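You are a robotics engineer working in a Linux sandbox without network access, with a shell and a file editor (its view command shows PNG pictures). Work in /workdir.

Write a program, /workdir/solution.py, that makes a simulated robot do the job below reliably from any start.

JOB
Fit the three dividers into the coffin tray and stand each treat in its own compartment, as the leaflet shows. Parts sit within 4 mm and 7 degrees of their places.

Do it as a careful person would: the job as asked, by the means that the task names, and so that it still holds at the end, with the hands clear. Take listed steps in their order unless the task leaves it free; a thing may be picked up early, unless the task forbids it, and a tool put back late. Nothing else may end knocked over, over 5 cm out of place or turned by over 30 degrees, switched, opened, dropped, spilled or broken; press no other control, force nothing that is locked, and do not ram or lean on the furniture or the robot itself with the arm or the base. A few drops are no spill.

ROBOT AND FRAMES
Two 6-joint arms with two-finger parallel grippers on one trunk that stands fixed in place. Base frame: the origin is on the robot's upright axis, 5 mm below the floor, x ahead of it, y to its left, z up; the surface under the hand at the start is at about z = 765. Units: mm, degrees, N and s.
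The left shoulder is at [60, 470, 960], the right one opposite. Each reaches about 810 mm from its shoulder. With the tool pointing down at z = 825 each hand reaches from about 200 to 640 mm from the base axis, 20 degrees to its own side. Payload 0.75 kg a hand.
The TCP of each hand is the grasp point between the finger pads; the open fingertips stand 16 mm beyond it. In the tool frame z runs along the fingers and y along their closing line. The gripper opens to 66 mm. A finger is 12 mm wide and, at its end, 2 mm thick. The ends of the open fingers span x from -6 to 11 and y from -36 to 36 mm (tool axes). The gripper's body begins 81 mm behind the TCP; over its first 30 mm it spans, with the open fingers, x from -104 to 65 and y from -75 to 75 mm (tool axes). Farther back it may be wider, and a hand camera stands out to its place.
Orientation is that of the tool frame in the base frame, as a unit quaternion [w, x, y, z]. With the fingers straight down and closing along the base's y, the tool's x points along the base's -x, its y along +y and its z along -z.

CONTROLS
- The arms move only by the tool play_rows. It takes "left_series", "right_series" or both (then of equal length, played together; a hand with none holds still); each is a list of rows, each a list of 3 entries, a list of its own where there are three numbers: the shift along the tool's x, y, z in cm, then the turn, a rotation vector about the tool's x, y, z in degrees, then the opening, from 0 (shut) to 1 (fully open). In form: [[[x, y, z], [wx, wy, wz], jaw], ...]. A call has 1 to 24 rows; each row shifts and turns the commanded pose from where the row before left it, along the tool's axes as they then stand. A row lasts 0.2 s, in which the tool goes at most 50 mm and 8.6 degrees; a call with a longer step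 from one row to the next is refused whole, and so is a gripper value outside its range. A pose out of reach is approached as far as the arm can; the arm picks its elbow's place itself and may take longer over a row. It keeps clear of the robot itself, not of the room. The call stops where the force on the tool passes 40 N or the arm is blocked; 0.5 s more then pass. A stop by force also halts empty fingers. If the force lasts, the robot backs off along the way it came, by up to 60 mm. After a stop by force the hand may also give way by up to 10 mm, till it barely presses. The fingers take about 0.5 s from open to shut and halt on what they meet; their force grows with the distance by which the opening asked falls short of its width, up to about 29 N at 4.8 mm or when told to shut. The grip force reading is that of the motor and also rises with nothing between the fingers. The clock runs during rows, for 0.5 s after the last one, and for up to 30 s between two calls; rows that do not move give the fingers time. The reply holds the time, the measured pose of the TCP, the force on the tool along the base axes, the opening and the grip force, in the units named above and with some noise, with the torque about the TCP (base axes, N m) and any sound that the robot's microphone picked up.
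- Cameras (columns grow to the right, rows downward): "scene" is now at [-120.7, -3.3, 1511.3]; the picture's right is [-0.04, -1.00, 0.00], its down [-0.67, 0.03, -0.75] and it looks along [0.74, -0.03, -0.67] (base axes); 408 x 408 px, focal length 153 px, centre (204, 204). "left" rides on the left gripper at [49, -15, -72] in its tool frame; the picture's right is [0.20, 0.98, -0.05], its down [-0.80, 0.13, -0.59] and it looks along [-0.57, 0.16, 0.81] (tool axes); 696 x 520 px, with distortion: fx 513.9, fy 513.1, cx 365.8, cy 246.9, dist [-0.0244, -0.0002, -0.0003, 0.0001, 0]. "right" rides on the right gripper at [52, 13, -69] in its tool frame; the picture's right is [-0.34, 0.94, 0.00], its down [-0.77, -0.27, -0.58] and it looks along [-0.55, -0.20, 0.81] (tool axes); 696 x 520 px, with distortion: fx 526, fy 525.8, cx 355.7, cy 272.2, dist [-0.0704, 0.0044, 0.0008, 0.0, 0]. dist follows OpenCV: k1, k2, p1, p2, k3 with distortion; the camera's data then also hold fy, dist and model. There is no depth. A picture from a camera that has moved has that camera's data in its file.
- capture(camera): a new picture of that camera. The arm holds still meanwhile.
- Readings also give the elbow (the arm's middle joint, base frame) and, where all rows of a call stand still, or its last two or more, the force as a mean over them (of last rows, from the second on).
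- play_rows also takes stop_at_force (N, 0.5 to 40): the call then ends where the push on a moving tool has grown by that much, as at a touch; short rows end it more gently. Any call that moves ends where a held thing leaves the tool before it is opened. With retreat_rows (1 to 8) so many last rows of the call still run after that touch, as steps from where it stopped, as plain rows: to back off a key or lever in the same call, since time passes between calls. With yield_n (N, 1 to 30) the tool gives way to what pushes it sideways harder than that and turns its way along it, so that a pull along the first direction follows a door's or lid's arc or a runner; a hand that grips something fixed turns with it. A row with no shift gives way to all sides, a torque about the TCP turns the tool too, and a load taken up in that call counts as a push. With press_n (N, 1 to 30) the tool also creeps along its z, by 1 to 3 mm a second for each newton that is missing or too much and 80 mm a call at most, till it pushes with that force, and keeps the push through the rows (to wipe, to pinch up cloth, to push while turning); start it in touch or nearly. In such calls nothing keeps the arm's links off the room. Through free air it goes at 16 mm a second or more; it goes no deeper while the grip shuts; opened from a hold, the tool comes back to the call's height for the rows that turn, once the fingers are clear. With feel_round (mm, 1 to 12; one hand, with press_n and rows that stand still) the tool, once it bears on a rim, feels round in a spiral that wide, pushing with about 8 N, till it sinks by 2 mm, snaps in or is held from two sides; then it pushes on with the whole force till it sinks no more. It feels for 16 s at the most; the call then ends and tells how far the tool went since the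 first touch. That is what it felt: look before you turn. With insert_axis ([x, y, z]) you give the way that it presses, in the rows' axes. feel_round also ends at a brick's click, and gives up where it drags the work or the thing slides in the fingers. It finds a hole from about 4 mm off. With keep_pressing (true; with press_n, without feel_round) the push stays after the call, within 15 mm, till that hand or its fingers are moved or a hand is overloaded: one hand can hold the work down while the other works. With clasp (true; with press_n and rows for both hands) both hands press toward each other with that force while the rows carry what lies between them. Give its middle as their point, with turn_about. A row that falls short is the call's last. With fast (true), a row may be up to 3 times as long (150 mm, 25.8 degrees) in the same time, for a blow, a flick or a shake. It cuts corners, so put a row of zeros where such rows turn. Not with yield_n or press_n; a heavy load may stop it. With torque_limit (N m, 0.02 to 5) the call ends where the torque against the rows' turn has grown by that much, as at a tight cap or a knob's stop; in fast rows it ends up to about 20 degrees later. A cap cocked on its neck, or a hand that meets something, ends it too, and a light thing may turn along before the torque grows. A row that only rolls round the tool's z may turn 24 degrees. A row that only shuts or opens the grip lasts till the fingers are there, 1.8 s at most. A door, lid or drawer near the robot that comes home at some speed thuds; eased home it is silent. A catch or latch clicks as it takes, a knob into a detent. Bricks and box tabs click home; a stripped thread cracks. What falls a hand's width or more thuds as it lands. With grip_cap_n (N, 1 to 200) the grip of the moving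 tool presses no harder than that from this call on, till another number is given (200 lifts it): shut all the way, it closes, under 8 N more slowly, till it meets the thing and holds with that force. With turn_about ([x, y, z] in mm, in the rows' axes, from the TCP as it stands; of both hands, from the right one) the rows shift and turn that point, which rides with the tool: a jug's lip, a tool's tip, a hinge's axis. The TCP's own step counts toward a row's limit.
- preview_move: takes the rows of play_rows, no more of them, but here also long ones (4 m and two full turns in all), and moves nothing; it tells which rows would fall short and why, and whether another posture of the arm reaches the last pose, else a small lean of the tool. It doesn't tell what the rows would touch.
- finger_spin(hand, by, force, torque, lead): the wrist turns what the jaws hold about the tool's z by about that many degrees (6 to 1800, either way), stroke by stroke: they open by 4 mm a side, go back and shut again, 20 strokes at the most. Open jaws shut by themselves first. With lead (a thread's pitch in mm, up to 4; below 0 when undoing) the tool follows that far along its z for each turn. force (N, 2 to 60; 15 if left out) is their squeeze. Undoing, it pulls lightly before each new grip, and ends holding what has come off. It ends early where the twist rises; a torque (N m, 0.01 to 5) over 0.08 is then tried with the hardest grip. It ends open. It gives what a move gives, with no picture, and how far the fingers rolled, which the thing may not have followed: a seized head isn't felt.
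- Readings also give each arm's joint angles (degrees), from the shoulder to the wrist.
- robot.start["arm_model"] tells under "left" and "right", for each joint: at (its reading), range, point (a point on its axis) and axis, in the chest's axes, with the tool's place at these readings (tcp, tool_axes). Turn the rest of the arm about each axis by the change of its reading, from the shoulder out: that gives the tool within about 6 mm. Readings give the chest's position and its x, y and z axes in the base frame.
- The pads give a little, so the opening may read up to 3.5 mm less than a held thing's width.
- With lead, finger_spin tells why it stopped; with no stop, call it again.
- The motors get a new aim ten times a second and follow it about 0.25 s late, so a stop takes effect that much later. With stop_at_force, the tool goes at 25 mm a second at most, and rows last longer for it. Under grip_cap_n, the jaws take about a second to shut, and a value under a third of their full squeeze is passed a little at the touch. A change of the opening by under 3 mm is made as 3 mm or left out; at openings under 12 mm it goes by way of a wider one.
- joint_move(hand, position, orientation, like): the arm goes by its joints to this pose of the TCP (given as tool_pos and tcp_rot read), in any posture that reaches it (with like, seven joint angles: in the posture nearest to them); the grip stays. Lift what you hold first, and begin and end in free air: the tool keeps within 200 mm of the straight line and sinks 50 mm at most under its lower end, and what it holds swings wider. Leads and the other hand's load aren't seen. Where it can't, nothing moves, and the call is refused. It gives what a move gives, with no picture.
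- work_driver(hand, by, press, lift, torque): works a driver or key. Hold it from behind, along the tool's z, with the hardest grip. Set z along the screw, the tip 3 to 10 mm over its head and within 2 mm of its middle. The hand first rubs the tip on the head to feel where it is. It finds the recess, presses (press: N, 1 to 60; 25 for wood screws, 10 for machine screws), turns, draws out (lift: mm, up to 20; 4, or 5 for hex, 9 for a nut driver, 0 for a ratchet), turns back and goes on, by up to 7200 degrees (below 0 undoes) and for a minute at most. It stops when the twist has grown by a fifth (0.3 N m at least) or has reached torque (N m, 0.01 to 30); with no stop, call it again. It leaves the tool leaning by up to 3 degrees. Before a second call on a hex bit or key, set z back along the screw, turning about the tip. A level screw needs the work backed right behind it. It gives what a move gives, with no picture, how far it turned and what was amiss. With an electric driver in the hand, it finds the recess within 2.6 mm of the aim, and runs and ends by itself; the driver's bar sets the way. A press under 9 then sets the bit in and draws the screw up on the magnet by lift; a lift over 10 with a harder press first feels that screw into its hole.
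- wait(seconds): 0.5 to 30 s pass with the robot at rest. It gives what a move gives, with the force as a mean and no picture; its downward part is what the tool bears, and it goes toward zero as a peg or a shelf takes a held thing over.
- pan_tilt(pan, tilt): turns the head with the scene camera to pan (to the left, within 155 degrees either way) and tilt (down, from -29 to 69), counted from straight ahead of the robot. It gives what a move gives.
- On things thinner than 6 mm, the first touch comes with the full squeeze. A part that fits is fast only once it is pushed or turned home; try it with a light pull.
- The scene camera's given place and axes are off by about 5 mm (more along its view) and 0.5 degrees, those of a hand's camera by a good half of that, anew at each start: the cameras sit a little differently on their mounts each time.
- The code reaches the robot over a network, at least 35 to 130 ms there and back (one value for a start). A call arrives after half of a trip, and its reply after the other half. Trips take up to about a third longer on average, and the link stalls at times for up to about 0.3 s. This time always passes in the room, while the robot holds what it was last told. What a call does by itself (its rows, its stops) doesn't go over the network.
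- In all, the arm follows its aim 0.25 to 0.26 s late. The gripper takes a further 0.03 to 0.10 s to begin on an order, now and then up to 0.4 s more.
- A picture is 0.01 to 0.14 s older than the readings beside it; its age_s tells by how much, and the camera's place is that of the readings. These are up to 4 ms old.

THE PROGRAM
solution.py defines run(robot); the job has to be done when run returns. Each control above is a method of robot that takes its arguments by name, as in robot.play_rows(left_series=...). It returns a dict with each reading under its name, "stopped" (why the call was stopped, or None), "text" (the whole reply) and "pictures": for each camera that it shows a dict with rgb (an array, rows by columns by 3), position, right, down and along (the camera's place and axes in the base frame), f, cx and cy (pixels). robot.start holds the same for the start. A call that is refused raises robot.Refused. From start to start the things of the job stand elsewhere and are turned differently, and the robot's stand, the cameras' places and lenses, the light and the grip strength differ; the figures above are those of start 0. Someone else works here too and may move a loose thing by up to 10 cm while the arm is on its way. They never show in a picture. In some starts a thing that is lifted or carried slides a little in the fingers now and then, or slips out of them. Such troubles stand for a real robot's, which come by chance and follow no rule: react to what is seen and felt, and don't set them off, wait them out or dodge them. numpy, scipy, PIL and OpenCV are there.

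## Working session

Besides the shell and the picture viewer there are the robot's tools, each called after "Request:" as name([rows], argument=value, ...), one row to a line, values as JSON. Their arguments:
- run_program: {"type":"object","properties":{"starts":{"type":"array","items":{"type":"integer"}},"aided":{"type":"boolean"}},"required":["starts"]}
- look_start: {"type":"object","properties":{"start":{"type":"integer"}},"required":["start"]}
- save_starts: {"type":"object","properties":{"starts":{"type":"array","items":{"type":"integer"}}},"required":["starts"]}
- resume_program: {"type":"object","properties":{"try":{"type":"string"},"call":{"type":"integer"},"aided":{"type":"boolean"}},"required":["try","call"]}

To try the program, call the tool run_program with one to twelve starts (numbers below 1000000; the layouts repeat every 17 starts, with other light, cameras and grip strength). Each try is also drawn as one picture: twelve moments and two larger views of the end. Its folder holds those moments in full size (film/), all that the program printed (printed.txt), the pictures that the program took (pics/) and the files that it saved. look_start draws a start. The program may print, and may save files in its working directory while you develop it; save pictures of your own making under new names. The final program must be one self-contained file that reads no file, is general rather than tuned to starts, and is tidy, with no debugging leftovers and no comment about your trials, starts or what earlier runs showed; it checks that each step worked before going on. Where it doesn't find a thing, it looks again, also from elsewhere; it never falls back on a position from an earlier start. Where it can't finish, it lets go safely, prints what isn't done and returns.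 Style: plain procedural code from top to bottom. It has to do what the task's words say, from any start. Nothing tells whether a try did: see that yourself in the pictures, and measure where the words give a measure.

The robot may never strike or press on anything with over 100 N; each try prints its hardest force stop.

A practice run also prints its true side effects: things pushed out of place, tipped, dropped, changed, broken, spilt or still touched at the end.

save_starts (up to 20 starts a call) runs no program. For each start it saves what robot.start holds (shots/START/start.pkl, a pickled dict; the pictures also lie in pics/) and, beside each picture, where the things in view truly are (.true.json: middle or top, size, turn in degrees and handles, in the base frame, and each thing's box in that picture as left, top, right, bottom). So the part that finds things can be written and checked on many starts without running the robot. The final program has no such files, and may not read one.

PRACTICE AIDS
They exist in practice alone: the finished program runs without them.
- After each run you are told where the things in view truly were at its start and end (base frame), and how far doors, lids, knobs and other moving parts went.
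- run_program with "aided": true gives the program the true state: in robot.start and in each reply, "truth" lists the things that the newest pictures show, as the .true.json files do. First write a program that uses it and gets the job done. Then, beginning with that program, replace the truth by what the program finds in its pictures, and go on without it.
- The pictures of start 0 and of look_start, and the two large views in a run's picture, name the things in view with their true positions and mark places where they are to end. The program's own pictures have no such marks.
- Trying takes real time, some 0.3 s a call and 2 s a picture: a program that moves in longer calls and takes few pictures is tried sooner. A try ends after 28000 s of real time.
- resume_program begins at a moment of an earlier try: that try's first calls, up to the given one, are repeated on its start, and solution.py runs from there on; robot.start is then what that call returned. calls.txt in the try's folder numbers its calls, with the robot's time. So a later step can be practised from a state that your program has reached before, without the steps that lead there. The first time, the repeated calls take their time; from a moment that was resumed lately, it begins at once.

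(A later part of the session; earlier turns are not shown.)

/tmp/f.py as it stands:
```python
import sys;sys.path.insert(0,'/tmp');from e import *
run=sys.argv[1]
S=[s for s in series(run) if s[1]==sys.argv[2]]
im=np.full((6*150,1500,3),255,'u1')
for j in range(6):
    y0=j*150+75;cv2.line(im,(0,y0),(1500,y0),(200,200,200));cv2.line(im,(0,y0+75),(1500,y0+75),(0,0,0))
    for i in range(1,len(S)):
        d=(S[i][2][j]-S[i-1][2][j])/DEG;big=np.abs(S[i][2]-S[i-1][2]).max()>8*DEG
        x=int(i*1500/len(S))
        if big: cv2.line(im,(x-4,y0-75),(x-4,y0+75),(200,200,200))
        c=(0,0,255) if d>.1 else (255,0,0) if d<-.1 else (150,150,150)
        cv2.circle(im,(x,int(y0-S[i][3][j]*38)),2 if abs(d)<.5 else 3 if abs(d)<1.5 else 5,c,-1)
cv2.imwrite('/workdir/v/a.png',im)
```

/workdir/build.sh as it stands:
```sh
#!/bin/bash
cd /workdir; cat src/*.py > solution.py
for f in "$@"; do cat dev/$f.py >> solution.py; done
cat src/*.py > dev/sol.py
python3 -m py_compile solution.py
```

View /workdir/v/a.png

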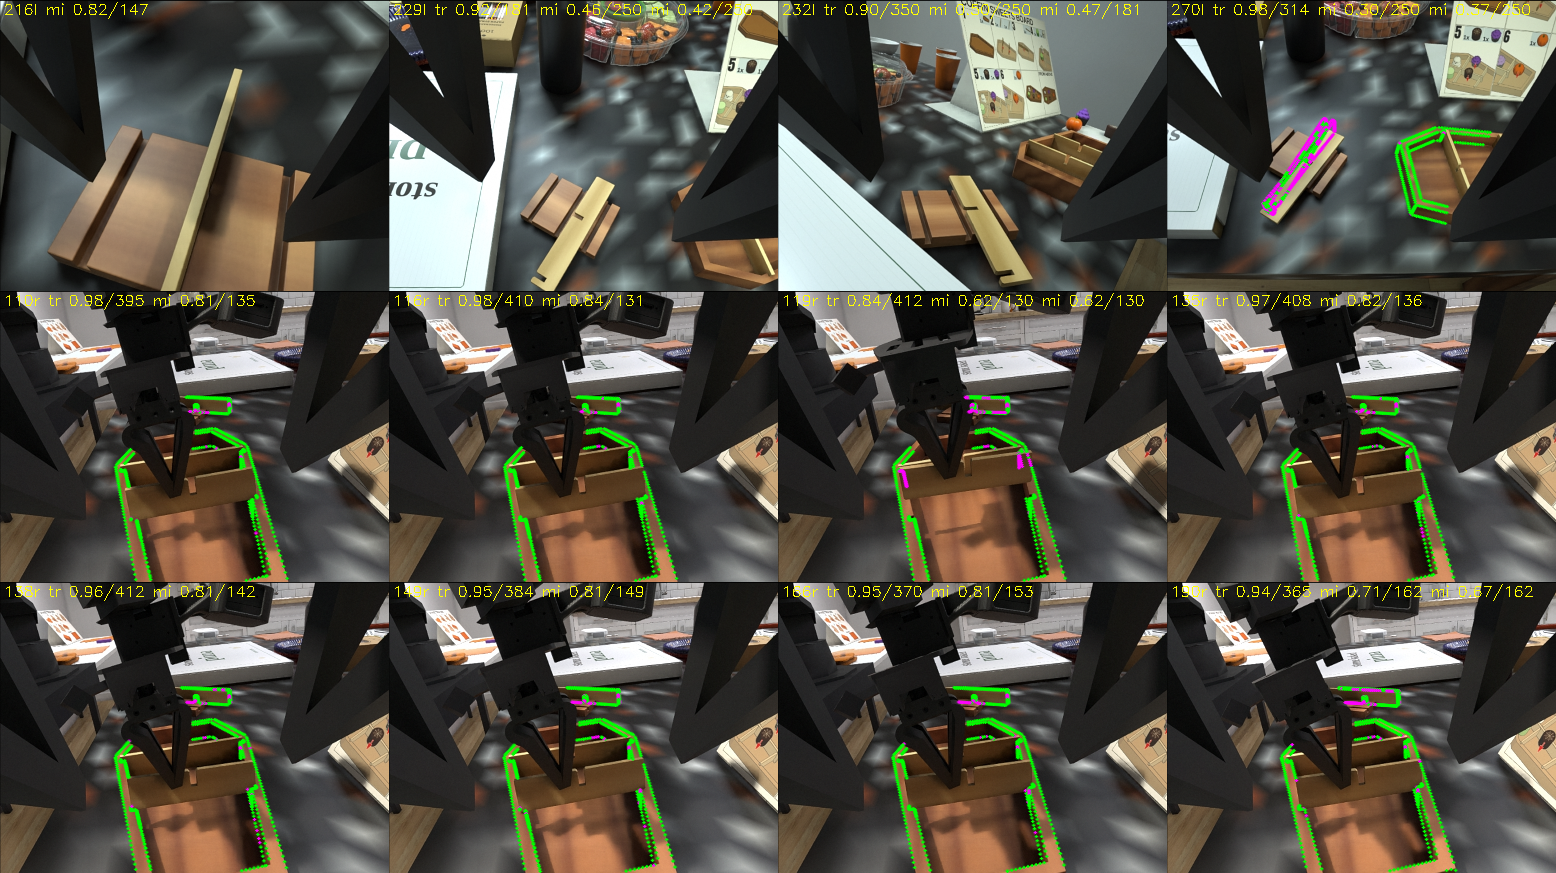

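```bash
cd /workdir && for i in 5 6 7 8 9; do echo == $i; grep "\[" runs/012_start3$i/notes.txt | sed 's/\[ */[/g; s/ *\]/]/g; s/  */ /g' | tr '\n' ';'; echo; done; python3 dev/show.py 012_start34 sho 1.15 2 137r 165r
```

```text
== 5
#61 lon [-0.6] [1.3 1.4] [23.3 22.7];#64 lon [-0.9] [0.1 -0.1] [18.8 19.4];#67 lon [0.7] [-0.3 0.] [6.2 5.8];#70 lon [0.3] [-0.8 -0.4] [0.6 -0.3];#106 sho [0.4] [1.9 2.1] [22.4 23.2];#109 sho [-0.6] [0.2 0.5] [17.8 18.1];#113 sho [-0.4] [-0.2 0.4] [6.3 6.6];#116 sho [0.3] [-0.2 0.4] [-0.7 0.2];#151 mid [0.1] [0.8 0.7] [26.5 27.1];#154 mid [0.5] [-1.6 -0.9] [19.6 21.1];#157 mid [-0.4] [-0.9 0.2] [12.8 13.8];#160 mid [-0.4] [-1.4 -1.] [0.5 0.9];
== 6
#60 lon [8.] [6.1 6.3] [17.5 26.7];#71 lon [-0.1] [-0.3 0.6] [25.6 25.1];#74 lon [-0.4] [0.2 -0.1] [20.6 20.5];#78 lon [1.] [0.3 0.6] [0.9 1.9];#81 lon [0.4] [-0.8 0.] [-0.1 -0.4];#117 sho [-0.7] [-0.4 -0.] [25.4 24.8];#120 sho [-1.2] [-1. -0.4] [25.2 24.5];#123 sho [-1.3] [-1.9 -0.3] [25.2 24.1];#131 sho [-0.9] [-0.2 -0.8] [26.4 25.4];#134 sho [-1.4] [-3.4 -2.2] [25.3 25.3];#145 sho [0.8] [0.6 0.5] [25.1 25.];#148 sho [-2.3] [-4.7 -4.9] [25.9 24.8];#156 sho [0.] [-0.8 -0.4] [25.9 25.7];#159 sho [-1.6] [-1.1 -0.3] [25.4 24.1];#162 sho [-1.4] [-1.4 -0.4] [25.1 24.1];#170 sho [0.1] [1.4 1.5] [24.5 24.8];#173 sho [-1.1] [0.1 -0.] [24.4 23.];#193 sho [0.1] [2.8 3.3] [25.1 25.];#196 sho [-0.2] [-0. -0.] [23. 22.9];#199 sho [0.9] [0.6 0.2] [11.3 12.2];#202 sho [0.2] [-0.3 0.3] [-0.3 -0.2];#275 mid [0.3] [-1.1 -0.5] [29.6 28.8];#278 mid [-0.9] [-2.1 -0.6] [17.3 15.6];#281 mid [0.1] [-0.8 0.5] [-0.1 -0.3];
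== 7
#60 lon [-0.7] [1.7 2.] [24.4 24.2];#63 lon [-0.1] [0. 0.5] [23.2 23.1];#66 lon [-0.] [-0.2 0.2] [18.1 18.4];#70 lon [0.8] [-0.7 -0.1] [10.6 10.3];#73 lon [0.1] [0.8 -0.2] [0.2 -0.8];#146 sho [1.2] [1.1 1.] [23.7 24.1];#149 sho [1.1] [0.5 0.4] [23.8 23.6];#152 sho [-0.8] [-0.1 0.2] [20.8 18.9];#155 sho [-0.9] [-0.2 -0.4] [9.4 9.2];#158 sho [-0.4] [-0.1 -0.1] [0.2 0.4];#233 mid [-0.2] [-0.3 0.3] [27.3 27.1];#236 mid [-0.6] [-0.6 -0.5] [13.4 14.8];#239 mid [0.1] [-1.4 -1.6] [0.5 0.6];
== 8
#116 lon [-0.1] [2.3 1.4] [23.3 23.3];#119 lon [0.5] [1.6 1.6] [22.9 23.4];#122 lon [-0.1] [0.5 0.5] [18.3 18.4];#126 lon [-0.9] [-0.1 -0.1] [7.5 7.];#129 lon [-1.] [-0.6 0.3] [-1.3 -0.1];#205 sho [-0.3] [1. 1.6] [22.9 23.2];#208 sho [-0.1] [0.9 1.] [23. 22.9];#211 sho [0.] [0.9 0.8] [22.8 22.9];#214 sho [0.3] [0.4 -0.4] [22.8 22.4];#222 sho [-1.] [0.4 0.2] [22.7 22.1];#225 sho [0.4] [-0.4 0.] [19.8 20.1];#228 sho [-1.4] [-0.6 -0.3] [7.3 7.8];#231 sho [0.] [-0.4 0.3] [-1.6 -0.7];#298 mid [-0.3] [-1.4 -0.6] [28.9 28.9];#309 mid [0.6] [0.6 -0.3] [27.4 27.9];#312 mid [0.3] [-3.4 -1.6] [22.1 22.];#315 mid [-0.8] [-2.7 -0.6] [15.4 14.2];#318 mid [-0.1] [-0.7 -1.7] [-0.6 0.1];
== 9
#57 lon [-1.1] [1.1 0.7] [24.3 23.7];#60 lon [-0.5] [-0.1 0.8] [21.9 19.];#63 lon [-0.6] [0.3 1.2] [19.5 18.4];#67 lon [-0.] [-0.3 1.1] [3.5 4.1];#70 lon [0.4] [-0.7 1.1] [0.6 -1.4];#103 sho [1.] [1.9 2.] [23.5 23.8];#106 sho [-1.7] [-0.2 0.3] [23.9 22.2];#109 sho [0.7] [0.5 0.9] [19. 18.6];#113 sho [0.7] [0.2 0.6] [6.2 6.9];#116 sho [0.5] [-0.5 0.4] [-0.1 -0.7];#149 mid [-0.2] [0.7 0.1] [27.9 28.2];#152 mid [-0.9] [1.5 1.2] [21.4 20.6];#155 mid [0.1] [0.9 -0.3] [-1.7 -0.2];
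```

View /workdir/v/a.png

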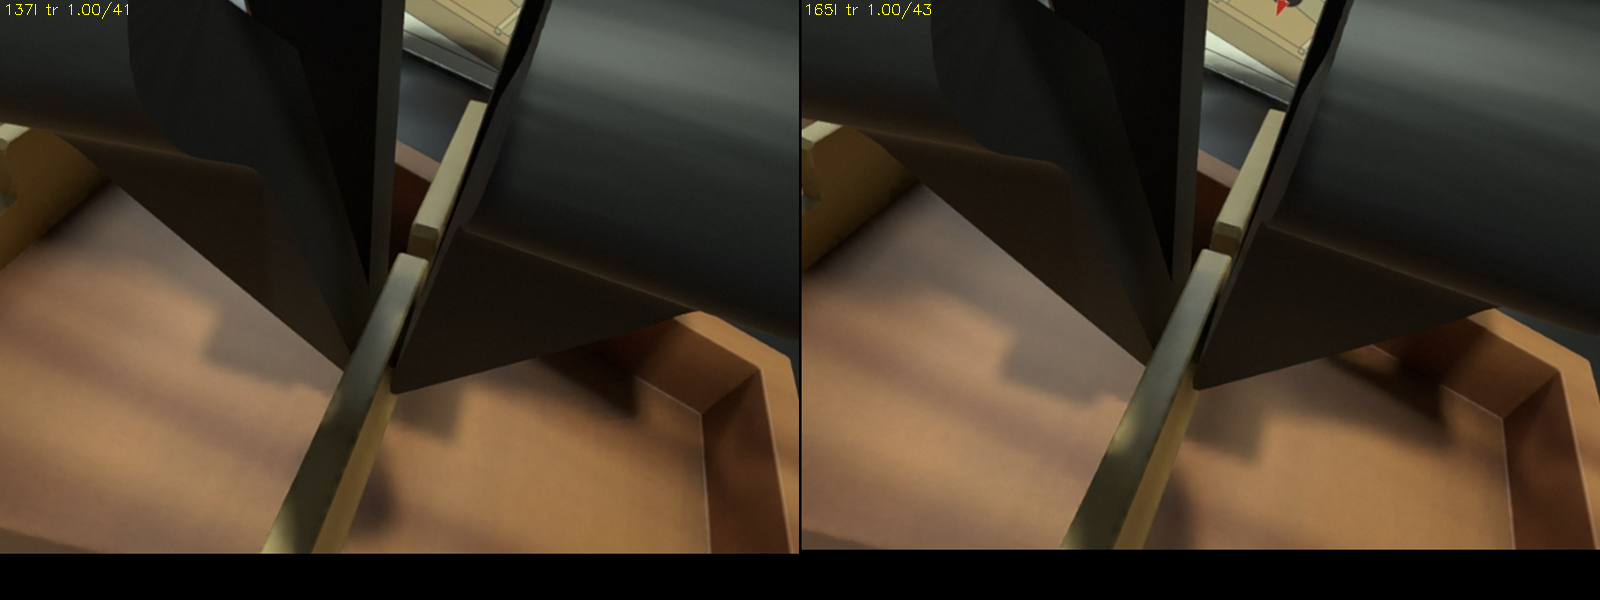

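```bash
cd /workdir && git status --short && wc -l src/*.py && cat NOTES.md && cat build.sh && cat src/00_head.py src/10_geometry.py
```

```text
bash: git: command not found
```

```bash
cd /workdir && cat src/20_shapes.py src/30_estimate.py
```

```text
# ---------------------------------------------------------------- shapes

def sample_edges(segments, density=3.0):
    """Points along the segments, with their directions and their segments' numbers."""
    points, directions, numbers = [], [], []
    for number, (a, b) in enumerate(np.array(segments, float)):
        length = norm(b - a)
        count = max(2, int(density * np.sqrt(length)))
        points.append(a + np.outer(np.arange(1, count + 1) / (count + 1), b - a))
        directions.append(np.tile((b - a) / length, (count, 1)))
        numbers += [number] * count
    return np.vstack(points), np.vstack(directions), np.array(numbers)


def tray_shape():
    outer = TRAY_OUTLINE
    along = np.roll(outer, -1, 0) - outer
    inward = np.c_[-along[:, 1], along[:, 0]] / norm(along, axis=1)[:, None]
    inner = np.array([outer[i] + np.linalg.solve([inward[i - 1], inward[i]], [WALL, WALL])
                      for i in range(6)])
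    segments, solids = [], [solid([[*p, z] for p in outer for z in (0, FLOOR)])]
    for i in range(6):
        for ring, z in ((outer, 0), (outer, RIM), (inner, RIM), (inner, FLOOR)):
            segments.append(([*ring[i - 1], z], [*ring[i], z]))
        segments.append(([*outer[i], 0], [*outer[i], RIM]))
        wall = (outer[i - 1], outer[i], inner[i - 1], inner[i])
        solids.append(solid([[*p, z] for p in wall for z in (0, RIM)]))
    for name, end in SLOT_END.items():
        cheeks = PLACES[name][0] + np.array([-0.5, 0.5]) * SLOT_WIDTH
        for side in (-1, 1):
            segments.append([[x, side * end, RIM] for x in cheeks])
            for x in cheeks:
                y = side * np.interp(x, inner[[4, 3], 0], inner[[4, 3], 1])
                segments += [([x, y, RIM], [x, side * end, RIM]), ([x, y, RIM], [x, y, FLOOR])]
    edges = sample_edges(segments)
    return {"edges": edges, "solids": solids, "cloud": edges[0][::6], "middle": np.array([0, 0, RIM / 2]),
            "core": np.c_[inner, np.full(6, RIM / 2)]}


def divider_shape(name):
    half, side, bevel, depth = HALF_LENGTH[name], THICKNESS / 2, 1.5, 15.4
    cut = SLOT_WIDTH / 2
    notch = [(-cut - bevel, 0), (-cut, bevel), (-cut, depth), (cut, depth), (cut, bevel), (cut + bevel, 0)]
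    below, above = [], [(-x, HEIGHT - z) for x, z in notch]
    if name == "middle divider":
        below = [(PLACES[cross][0] - PLACES[name][0] + x, z) for cross in SLOT_END for x, z in notch]
        above = []
    outline = ([(-half, bevel), (bevel - half, 0)] + below
               + [(half - bevel, 0), (half, bevel), (half, HEIGHT)] + above + [(-half, HEIGHT)])
    segments = []
    for (x, z), (x2, z2) in zip(outline, outline[1:] + outline[:1]):
        if np.hypot(x2 - x, z2 - z) > 3:
            segments += [([x, y, z], [x2, y, z2]) for y in (-side, side)]
        if z == HEIGHT:
            segments.append(([x, -side, z], [x, side, z]))
    return {"edges": sample_edges(segments),
            "solids": [solid(box((-half, half), (-side, side), (0, HEIGHT)))],
            "cloud": box(np.linspace(-half, half, 15), (0,), (0, HEIGHT / 2, HEIGHT)),
            "middle": np.array([0, 0, HEIGHT / 2]), "core": box(np.linspace(8 - half, half - 8, 4), (0,), (8, 24))}


def revolve(profile, count):
    turn = np.arange(count) * 2 * np.pi / count
    return np.array([[r * np.cos(a), r * np.sin(a), z] for r, z in profile for a in turn])


def treat_shape(name):
    profile = [point for lobe in LOBES[name] for point in lobe]
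    return {"lobes": [revolve(lobe, 60) for lobe in LOBES[name]],
            "solids": [solid(revolve(profile, 10))], "cloud": revolve(profile, 8),
            "middle": np.array([0, 0, profile[-1][1] / 2]), "core": revolve([(8, 0.65 * profile[-1][1])], 6)}


def silhouette(lobes, eye):
    """Points, directions and arc numbers of a treat's outline as seen from the eye."""
    sight = -eye / norm(eye)
    across = np.linalg.svd(sight[None])[2][1:]

    def flat(points):
        return (1000 * (points - eye) @ across.T / ((points - eye) @ sight)[:, None]).astype("f4")

    rings = [lobe[cv2.convexHull(flat(lobe), returnPoints=False)[:, 0]] for lobe in lobes]
    points, directions = [], []
    for ring in rings:
        loop = np.vstack([ring, ring[:1]])
        way = np.r_[0, np.cumsum(norm(np.diff(flat(loop), axis=0), axis=1))] * norm(eye) / 1000
        marks = np.arange(0.5, way[-1], 1.2)
        on = np.stack([np.interp(marks, way, c) for c in loop.T], -1)
        along = np.diff(loop, axis=0)[np.searchsorted(way, marks) - 1]
        others = [flat(other) for other in rings if other is not ring]
        free = [all(cv2.pointPolygonTest(o, p.tolist(), False) < 0 for o in others) for p in flat(on)]
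        points.append(on[free])
        directions.append((along / norm(along, axis=1)[:, None])[free])
    points = np.vstack(points)
    return points, np.vstack(directions), np.arange(len(points)) // 15


def visible_edges(name, eye):
    shape = SHAPES[name]
    if name in TREATS:
        return silhouette(shape["lobes"], eye)
    seen = ~hidden(shape["edges"][0], eye, shape["solids"])
    return tuple(part[seen] for part in shape["edges"])


def fingertip_edges(gap):
    """The outline of the fingertips as their own hand's camera sees it."""
    lines = np.array([[(-2.16, 0.1, 16), (-10.64, 2.43, -8)], [(-2.16, 0.1, 16), (7.59, 0.1, 16)],
                      [(7.59, 2.62, 16), (12.52, 12.9, -8)]]) + [0, gap / 2, 0]
    return sample_edges(np.vstack([lines, lines * [1, -1, 1]]), 5.0)


def finger_section(gap, back):
    """Corners of one finger's cross-section, so far back from its tip."""
    flare = min(back, 58)
    return box((-3.5 - 0.36 * flare, 8.3 + 0.28 * flare),
               (gap / 2 + 0.08 * flare, gap / 2 + 2.5 + 0.37 * flare), (16 - back,))


def hand_parts(hand, gap):
    """Corners of the hand's convex parts: two fingers, camera, rail, housing and wrist."""
    finger = np.vstack([finger_section(gap, back) for back in (0, 58, 97)])
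    camera = apply(W["bracket"][hand], box((-11, 11), (-11, 11), (-22, 0)))
    return [finger, finger * [1, -1, 1], camera, box((-22, 22), (-75, 75), (-112, -81)),
            box((-106, -30), (-26, 26), (-160, -98)), box((-40, 36), (-36, 36), (-230, -112))]


def hand_shape(hand, gap):
    """The hand's solids, and points on its surface that are densest at the fingertips."""
    key = (hand, round(gap))
    if key not in W["hand shapes"]:
        parts = hand_parts(hand, gap)
        finger = np.vstack([finger_section(gap, back) for back in (0, 4, 8, 12, 16, 20, 25, 31, 38, 47, 58, 75)])
        finger = np.vstack([finger, (finger[1::4] + finger[3::4]) / 2])
        body = [np.unique(((p[:, None] + p) / 2).reshape(-1, 3).round(2), axis=0) for p in parts[2:]]
        W["hand shapes"][key] = [solid(p) for p in parts], np.vstack([finger, finger * [1, -1, 1]] + body)
    return W["hand shapes"][key]


def hand_solids(hand):
    return placed(hand_shape(hand, W["gap"][hand])[0], where(hand))


SHAPES = {"tray": tray_shape(), **{name: divider_shape(name) for name in DIVIDERS},
          **{name: treat_shape(name) for name in TREATS}}


# ---------------------------------------------------------------- the estimate

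# The filter's state: table height and scale, then six numbers for each of these.
BLOCKS = [(hand, part) for hand in HANDS for part in ("joints", "mount", "flex")] + list(THINGS)
AT = {block: slice(2 + 6 * i, 8 + 6 * i) for i, block in enumerate(BLOCKS)}
FLEX = np.array([0.8, 0.8, 0.8, 0.2 * DEG, 0.2 * DEG, 0.2 * DEG])


def doubt(sideways, up, tipped, turned):
    """Standard deviations of a pose, from mm and degrees."""
    return np.array([sideways, sideways, up, tipped * DEG, tipped * DEG, turned * DEG])


def loosen(block, spread):
    W["P"][AT[block], AT[block]] += np.diag(spread ** 2)


def scale():
    return W["x"][1]


def table_z():
    return W["x"][0]


def where(name, x=None):
    """The true pose of the table, a hand's tool or a thing."""
    x = W["x"] if x is None else x
    if name == "table":
        return frame(z=x[0])
    if name in HANDS:
        return forward(name, W["q"][name] + x[AT[name, "joints"]]) @ frame(*x[AT[name, "flex"]])
    return where(W["on"][name], x) @ W["base"][name] @ frame(*x[AT[name]])


def camera(hand, x=None):
    x = W["x"] if x is None else x
    return where(hand, x) @ W["bracket"][hand] @ frame(*x[AT[hand, "mount"]])


def middle(name):
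    return apply(where(name), SHAPES[name]["middle"] * scale())


def put(name, carrier, pose, spread):
    """Begins a thing's estimate anew, riding on the table, the tray or a hand."""
    W["base"][name] = inv(where(carrier)) @ pose
    W["on"][name] = carrier
    W["x"][AT[name]] = 0
    W["P"][AT[name], :] = 0
    W["P"][:, AT[name]] = 0
    loosen(name, spread)


def snapshot():
    return {key: W[key].copy() for key in ("x", "P", "q", "on", "base")}


def restore(state):
    W.update({key: value.copy() for key, value in state.items()})


def turn_estimate(name, angle):
    """Turns a thing's frame about its own axis, with all that is known of it."""
    change = np.eye(len(W["x"]))
    change[AT[name], AT[name]] = np.kron(np.eye(2), frame(rz=-angle)[:3, :3])
    W["base"][name] = W["base"][name] @ frame(rz=angle)
    W["x"], W["P"] = change @ W["x"], change @ W["P"] @ change.T


def held_by(hand):
    return next((name for name, carrier in W["on"].items() if carrier == hand), None)


def thing_solids(but=()):
    return [planes for name in W["on"] if name not in but
            for planes in placed(SHAPES[name]["solids"], where(name), scale())]


def cloud(name):
    return apply(where(name), SHAPES[name]["cloud"] * scale())


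def note_joints(hand, read_pose):
    """Takes a new reading; the farther the arm went, the less is known of how it flexes."""
    q = inverse(hand, read_pose)
    way = np.abs(q - W["q"][hand]).max()
    if way > 0.15 * DEG:
        keep = 0.93 * np.exp(-way / (40 * DEG))
        block = AT[hand, "flex"]
        W["x"][block] *= keep
        W["P"][block, :] *= keep
        W["P"][:, block] *= keep
        loosen((hand, "flex"), FLEX * np.sqrt(1 - keep ** 2))
    W["q"][hand] = q


def expected(hand, name):
    """A nominal shape's pose before the hand's camera, and how it depends on the state."""
    def before_camera(x):
        pose = inv(camera(hand, x)) @ where(name, x)
        if name != hand:
            pose[:3, 3] /= x[1]
        return pose

    x = W["x"]
    pose = before_camera(x)
    back = inv(pose)
    slopes = np.zeros((6, len(x)))
    chain = (hand, name, W["on"].get(name))
    blocks = [AT[b] for b in BLOCKS if b in chain or b[0] in chain]
    for i in np.r_[tuple([slice(0, 2)] + blocks)]:
        nudged = x.copy()
        nudged[i] += 1e-5
        change = back @ before_camera(nudged)
        slopes[:, i] = np.r_[change[:3, 3], change[2, 1], change[0, 2], change[1, 0]] / 1e-5
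    return pose, slopes


def fuse(slopes, prior, fit):
    """The Kalman update for a shape that was fitted under this prior."""
    cross = W["P"] @ slopes.T
    W["x"] += cross @ np.linalg.solve(prior, fit["shift"])
    W["P"] -= cross @ np.linalg.solve(np.eye(6) + fit["information"] @ prior, fit["information"]) @ cross.T
    W["P"] = (W["P"] + W["P"].T) / 2
```

```bash
cd /workdir && cat src/40_vision.py
```

```text
# ---------------------------------------------------------------- matching edges

RADII = (24, 12, 6, 3, 1.5)  # px by which the levels of the edge maps forgive a miss
UNSEEN = 90  # an edge map's value where the picture tells nothing
FIT_NOISE = np.diag(doubt(0.1, 0.1, 0.05, 0.05) ** 2)


def finger_mask(picture, hand):
    """The pixels that the hand's own fingers cover."""
    mask = np.zeros(picture["rgb"].shape[:2], "u1")
    share = np.linspace(0, 1, 30)[:, None, None, None]
    for finger in hand_parts(hand, W["gap"][hand])[:2]:
        corners = apply(inv(camera(hand)) @ where(hand), finger)
        points = (corners[:, None] * share + corners * (1 - share)).reshape(-1, 3)
        points = points[np.abs(points[:, :2]).max(1) < 1.45 * points[:, 2]]
        cv2.fillConvexPoly(mask, cv2.convexHull(project(picture, points).astype("i4")), 1)
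    return cv2.dilate(mask, np.ones((11, 11), "u1")) > 0


def prepare(picture, hand):
    """A view: the picture with its gradients and, for twelve directions, maps of sharp edges."""
    image = cv2.GaussianBlur(np.log(np.asarray(picture["rgb"], "f4") + 40), (0, 0), 0.8)
    gx, gy = cv2.Scharr(image, -1, 1, 0) / 32, cv2.Scharr(image, -1, 0, 1) / 32
    mean = np.full((1, 3), 1 / 3, "f4")
    xx, xy, yy = (cv2.GaussianBlur(cv2.transform(g, mean), (0, 0), 0.7) for g in (gx * gx, gx * gy, gy * gy))
    turns = [(float(np.cos(a)), float(np.sin(a))) for a in np.arange(12) * np.pi / 12]
    slope = [np.sqrt(np.maximum(xx * c * c + xy * 2 * c * s + yy * s * s, 0)) for c, s in turns]
    maps = np.zeros((len(RADII), 12) + xx.shape, "u1")
    for k in range(12):
        ground = np.maximum(cv2.GaussianBlur(slope[k], (0, 0), 3), 2 * slope[k - 6])
        ridge = np.maximum(slope[k] - ground - 0.002, 0)
        ridge = (255 * ridge / (ridge + 0.008)).astype("u1")
        for level, radius in enumerate(RADII):
            size = int(radius / 2) * 2 + 1
            maps[level, k] = cv2.blur(cv2.dilate(ridge, np.ones((size, size), "u1")), (size, size))
    return dict(picture, hand=hand, q=W["q"][hand], gx=gx, gy=gy, maps=maps, mask=finger_mask(picture, hand))


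def pixel_index(view, uv):
    """Rows and columns of these pixels, and which of them show the room."""
    rows, columns = view["mask"].shape
    u, v = np.rint(uv[..., 0]).astype(int), np.rint(uv[..., 1]).astype(int)
    row, column = v.clip(4, rows - 5), u.clip(4, columns - 5)
    return row, column, (row == v) & (column == u) & ~view["mask"][row, column]


def edge_support(view, level, uv, normal):
    """From 0 to 1, how much of an edge with that normal lies at each pixel."""
    row, column, shown = pixel_index(view, uv)
    direction = np.rint(np.arctan2(normal[..., 1], normal[..., 0]) * 12 / np.pi).astype(int) % 12
    return np.where(shown, view["maps"][level][direction, row, column], UNSEEN) / 255


def linearise(view, pose, points, directions):
    """Pixels and normals of edge points, and their motion along the normals with the pose."""
    uv = project(view, apply(pose, points))
    along = project(view, apply(pose, points + 0.1 * directions)) - uv
    normal = np.c_[-along[:, 1], along[:, 0]] / (norm(along, axis=1)[:, None] + 1e-9)
    moved = [project(view, apply(pose @ frame(*step), points)) - uv for step in 1e-4 * np.eye(6)]
    return uv, normal, np.stack([(m * normal).sum(1) for m in moved], -1) / 1e-4


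def search(view, pose, prior, points, directions, finest):
    """The change of pose that lays the edges best on the picture's, by ever finer sampling."""
    uv, normal, motion = linearise(view, pose, points, directions)
    spread = np.sqrt(((motion @ prior) * motion).sum(1))
    size = np.array(view["mask"].shape[::-1])
    near = (np.abs(uv - size / 2) < size / 2 + spread[:, None]).all(1)
    keep = np.flatnonzero(near & ((spread > 10) | pixel_index(view, uv)[2]))
    if len(keep) < 8:
        return np.zeros(6)
    keep = keep[::1 + len(keep) // 300]
    points, normal, motion = points[keep].astype("f4"), normal[keep], motion[keep]
    first = min(sum(radius > 1.2 * np.median(spread[keep]) for radius in RADII), finest - 1)
    firmness, random = inv(prior), W["random"]
    count = 3000 if first < 2 else 1000
    tries = random.standard_normal((count, 6)) @ np.linalg.cholesky(prior).T
    tries *= np.linspace(0, 1.6, count)[:, None]
    for level in np.repeat(np.arange(first, finest + 1), 3):
        turns = (pose[:3, :3] @ Rotation.from_rotvec(tries[:, 3:]).as_matrix()).astype("f4")
        seen = points @ turns.transpose(0, 2, 1) + apply(pose, tries[:, :3]).astype("f4")[:, None]
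        score = edge_support(view, level, project(view, seen), normal).mean(1) * min(len(points), 150)
        best = tries[np.argsort(0.5 * ((tries @ firmness) * tries).sum(1) - score)[:40]]
        step = np.linalg.cholesky(inv(2 * firmness + motion.T @ motion * 6 / len(points) / RADII[level] ** 2))
        tries = np.vstack([best, np.repeat(best, 10, 0) + random.standard_normal((400, 6)) @ step.T])
    return best[0]


def nearest_edges(view, uv, normal, reach):
    """How far along each normal the picture's edge lies, and how clear it is."""
    way = np.arange(-reach - 1, reach + 1.01, 0.5)
    along = np.c_[normal[:, 1], -normal[:, 0]]
    slope = 0
    for aside in (-1.5, 0, 1.5):
        at = ((uv + aside * along)[:, None] + way[:, None] * normal[:, None]).astype("f4")
        slope = slope + cv2.remap(view["gx"], at, None, cv2.INTER_CUBIC) * normal[:, None, :1]
        slope = slope + cv2.remap(view["gy"], at, None, cv2.INTER_CUBIC) * normal[:, None, 1:]
    slope = np.sqrt((slope ** 2).mean(2)) / 3
    way, before, here, after = way[2:-2], slope[:, 1:-3], slope[:, 2:-2], slope[:, 3:-1]
    merit = ((here >= before) & (here > after)) * here / (here + 0.02) * np.exp(-(way / reach) ** 2)
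    pick = np.arange(len(uv)), merit.argmax(1)
    before, here, after = before[pick], here[pick], after[pick]
    fine = (0.25 * (before - after) / np.minimum(before - 2 * here + after, -1e-9)).clip(-0.5, 0.5)
    return way[pick[1]] + fine, (merit[pick] > 0) * here ** 2 / (here ** 2 + 0.015 ** 2)


def fit_edges(view, pose, prior, edges_from, roughness=0.0):
    """Fits a shape whose visible edges edges_from(pose) gives. None if too little is in view."""
    slack = max(1.0, roughness * view["f"] / norm(pose[:3, 3]))
    points, directions, _ = edges_from(pose)
    if len(points) < 12:
        return None
    shift = search(view, pose, prior, points, directions, 4 if slack < 1.5 else 3)
    points, directions, numbers = edges_from(pose @ frame(*shift))
    firmness = inv(prior)
    for reach in np.array([4, 3, 2, 2]) * slack:
        uv, normal, motion = linearise(view, pose @ frame(*shift), points, directions)
        shown = pixel_index(view, uv)[2]
        if shown.sum() < 12:
            return None
        motion, edge = motion[shown], numbers[shown]
        offset, clear = nearest_edges(view, uv[shown], normal[shown], reach)
        step = np.zeros(6)
        for _ in range(4):
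            weight = clear / (1 + ((offset - motion @ step) / (0.35 * reach)) ** 2) ** 2
            weight /= slack ** 2 * (0.4 ** 2 + 0.3 ** 2 * np.bincount(edge, weight)[edge])
            information = motion.T @ (motion * weight[:, None])
            step = np.linalg.solve(information + firmness, motion.T @ (weight * offset) - firmness @ shift)
        shift = unframe(frame(*shift) @ frame(*step))
    good = (np.abs(offset - motion @ step) < 1.2 * slack) & (clear > 0.25)
    return {"shift": shift, "information": information, "quality": good.mean(), "good": good,
            "points": points[shown], "uv": uv[shown]}


def screens_for(view, name):
    """The solids that may hide a thing, in the camera's frame."""
    return placed(thing_solids([name]) + hand_solids(OTHER[view["hand"]]), inv(camera(view["hand"])))


def squashing(name):
    """The map that squashes a soft treat's shape as the fingers that hold it do."""
    hand = W["on"][name]
    if name not in TREATS or name == "ghost" or hand not in HANDS:
        return np.eye(4)
    axes = inv(where(name)) @ where(hand)
    axes[:3, 3] = SHAPES[name]["middle"]
    return axes @ np.diag([1, np.clip((W["gap"][hand] + 1.2) / width(name), 0.7, 1), 1, 1]) @ inv(axes)


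def fit_thing(view, name):
    """Fits a thing near its estimate, and updates the estimate if the fit is good."""
    def edges_from(at):
        points, directions, numbers = visible_edges(name, inv(at @ squash)[:3, 3])
        points = apply(squash, points)
        seen = ~hidden(apply(at, points) * scale(), np.zeros(3), screens, -0.4)
        return points[seen], directions[seen] @ squash[:3, :3].T, numbers[seen]

    screens, squash = screens_for(view, name), squashing(name)
    pose, slopes = expected(view["hand"], name)
    prior = slopes @ W["P"] @ slopes.T + FIT_NOISE
    fit = fit_edges(view, pose, prior, edges_from, ROUGHNESS.get(name, 0.0))
    if fit is None or len(fit["good"]) < 30:
        return None
    if fit["quality"] > 0.6:
        fuse(slopes, prior, fit)
    return fit


def fit_views(views, name):
    """Fits a thing in these views; tells for each edge point in sight whether it was seen."""
    fits = [fit_thing(view, name) for view in views]
    return np.array([good for fit in fits if fit for good in fit["good"]])


def allow_slide(name, way, turn):
    """Widens a held part's estimate by a slide between the pads, in mm and degrees."""
    tool = inv(where(name)) @ where(W["on"][name]) @ frame(*PAD)
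    x, y, z, pad = tool[:3].T
    slides = np.array([np.r_[way * x, 0, 0, 0], np.r_[way * z, 0, 0, 0], turn * DEG * np.r_[np.cross(pad, y), y]])
    W["P"][AT[name], AT[name]] += slides.T @ slides


def track(views, name):
    """Updates a thing from the views. True if it was seen, False if missed, None if unclear."""
    before = snapshot()
    good = fit_views(views, name)
    if len(good) == 0:
        return None
    if good.mean() < 0.75 and not (name in DIVIDERS and W["on"][name] == "tray"):
        steady = snapshot()
        restore(before)
        if W["on"][name] in HANDS:
            allow_slide(name, 5, 8)
        else:
            loosen(name, doubt(6, 0, 0, 0 if name in TREATS else 4))
        again = fit_views(views, name)
        if len(again) > 50 and again.mean() > max(0.7, good.mean() + 0.15):
            good = again
        else:
            restore(steady)
    if good.mean() > 0.6:
        return True
    return False if good.mean() < 0.45 and len(good) > 60 else None


def face_votes(view, pose, turns, screens):
    """How much the dark marks on the ghost speak for each of these turns of it."""
    gray = cv2.GaussianBlur(np.mean(view["rgb"], 2, dtype="f4"), (0, 0), 0.8) + 5
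    pixels_per_mm = view["f"] / norm(pose[:3, 3])
    size = int(3 * pixels_per_mm) * 2 + 1
    spots = 1 - gray / cv2.morphologyEx(gray, cv2.MORPH_CLOSE, np.ones((size, size), "u1"))
    spots = cv2.GaussianBlur(spots, (0, 0), pixels_per_mm)
    marks = np.vstack([apply(frame(rz=turn), FACE * scale()) for turn in turns])
    sight = inv(pose)[:3, 3] - marks
    facing = (sight * marks)[:, :2].sum(1) / norm(sight, axis=1) / norm(marks[:, :2], axis=1)
    row, column, shown = pixel_index(view, project(view, apply(pose, marks)))
    shown &= ~hidden(apply(pose, marks), np.zeros(3), screens, 1)
    votes = np.clip(2 * facing - 0.3, 0, 1) * (spots[row, column] - 0.17) - 0.002 * facing
    return (votes * shown).reshape(len(turns), -1).sum(1)


def notch_votes(view, pose, turns, screens):
    """How much the notches of the middle divider speak for each of these turns of it."""
    votes = []
    for turn in turns:
        at = pose @ frame(rz=turn)
        eye = inv(at)[:3, 3]
        points, directions, _ = visible_edges("middle divider", eye / scale())
        notch = (np.abs(points[:, 0]) < HALF_LENGTH["middle divider"] - 3) & (np.abs(points[:, 2] - 10) < 9)
        uv, normal, _ = linearise(view, at, points * scale(), directions)
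        notch &= pixel_index(view, uv)[2] & ~hidden(apply(at, points * scale()), np.zeros(3), screens)
        votes.append(np.sum((edge_support(view, 3, uv, normal) - 0.3)[notch]) * (eye[1] / norm(eye)) ** 2)
    return np.array(votes)


def read_turn(view, name):
    """Turns the estimate of the ghost or the middle divider the way that its marks have shown."""
    votes = W["votes"][name]
    turns = np.linspace(0, 2 * np.pi, len(votes), endpoint=False)
    count = face_votes if name == "ghost" else notch_votes
    votes = votes + count(view, inv(camera(view["hand"])) @ where(name), turns, screens_for(view, name))
    turn_estimate(name, turns[votes.argmax()])
    W["votes"][name] = np.roll(votes, -votes.argmax())


def take(hand):
    picture = W["robot"].capture(camera=hand)["pictures"][hand]
    note_joints(hand, given_camera(picture) @ inv(W["bracket"][hand]))
    return prepare(picture, hand)


def look(hands, *names):
    """Takes pictures and updates the tray and the named things. Gives the views and what was seen."""
    views = [take(hand) for hand in hands]
    seen = {name: track(views, name) for name in dict.fromkeys(("tray",) + names) if name in W["on"]}
    for view, name in product(views, W["votes"]):
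        if seen.get(name):
            read_turn(view, name)
    return views, seen


def find_own_fingers(view):
    """Measures how the camera sits on its hand, by the open fingertips."""
    hand = view["hand"]
    pose, slopes = expected(hand, hand)
    prior = slopes @ W["P"] @ slopes.T + np.diag(doubt(0.3, 0.4, 0.15, 0.15) ** 2)
    unmasked = dict(view, mask=np.zeros_like(view["mask"]))
    fit = fit_edges(unmasked, pose, prior, lambda _: fingertip_edges(FULL_GAP))
    if fit is None or fit["quality"] < 0.8:
        return False
    fuse(slopes, prior, fit)
    return True
```

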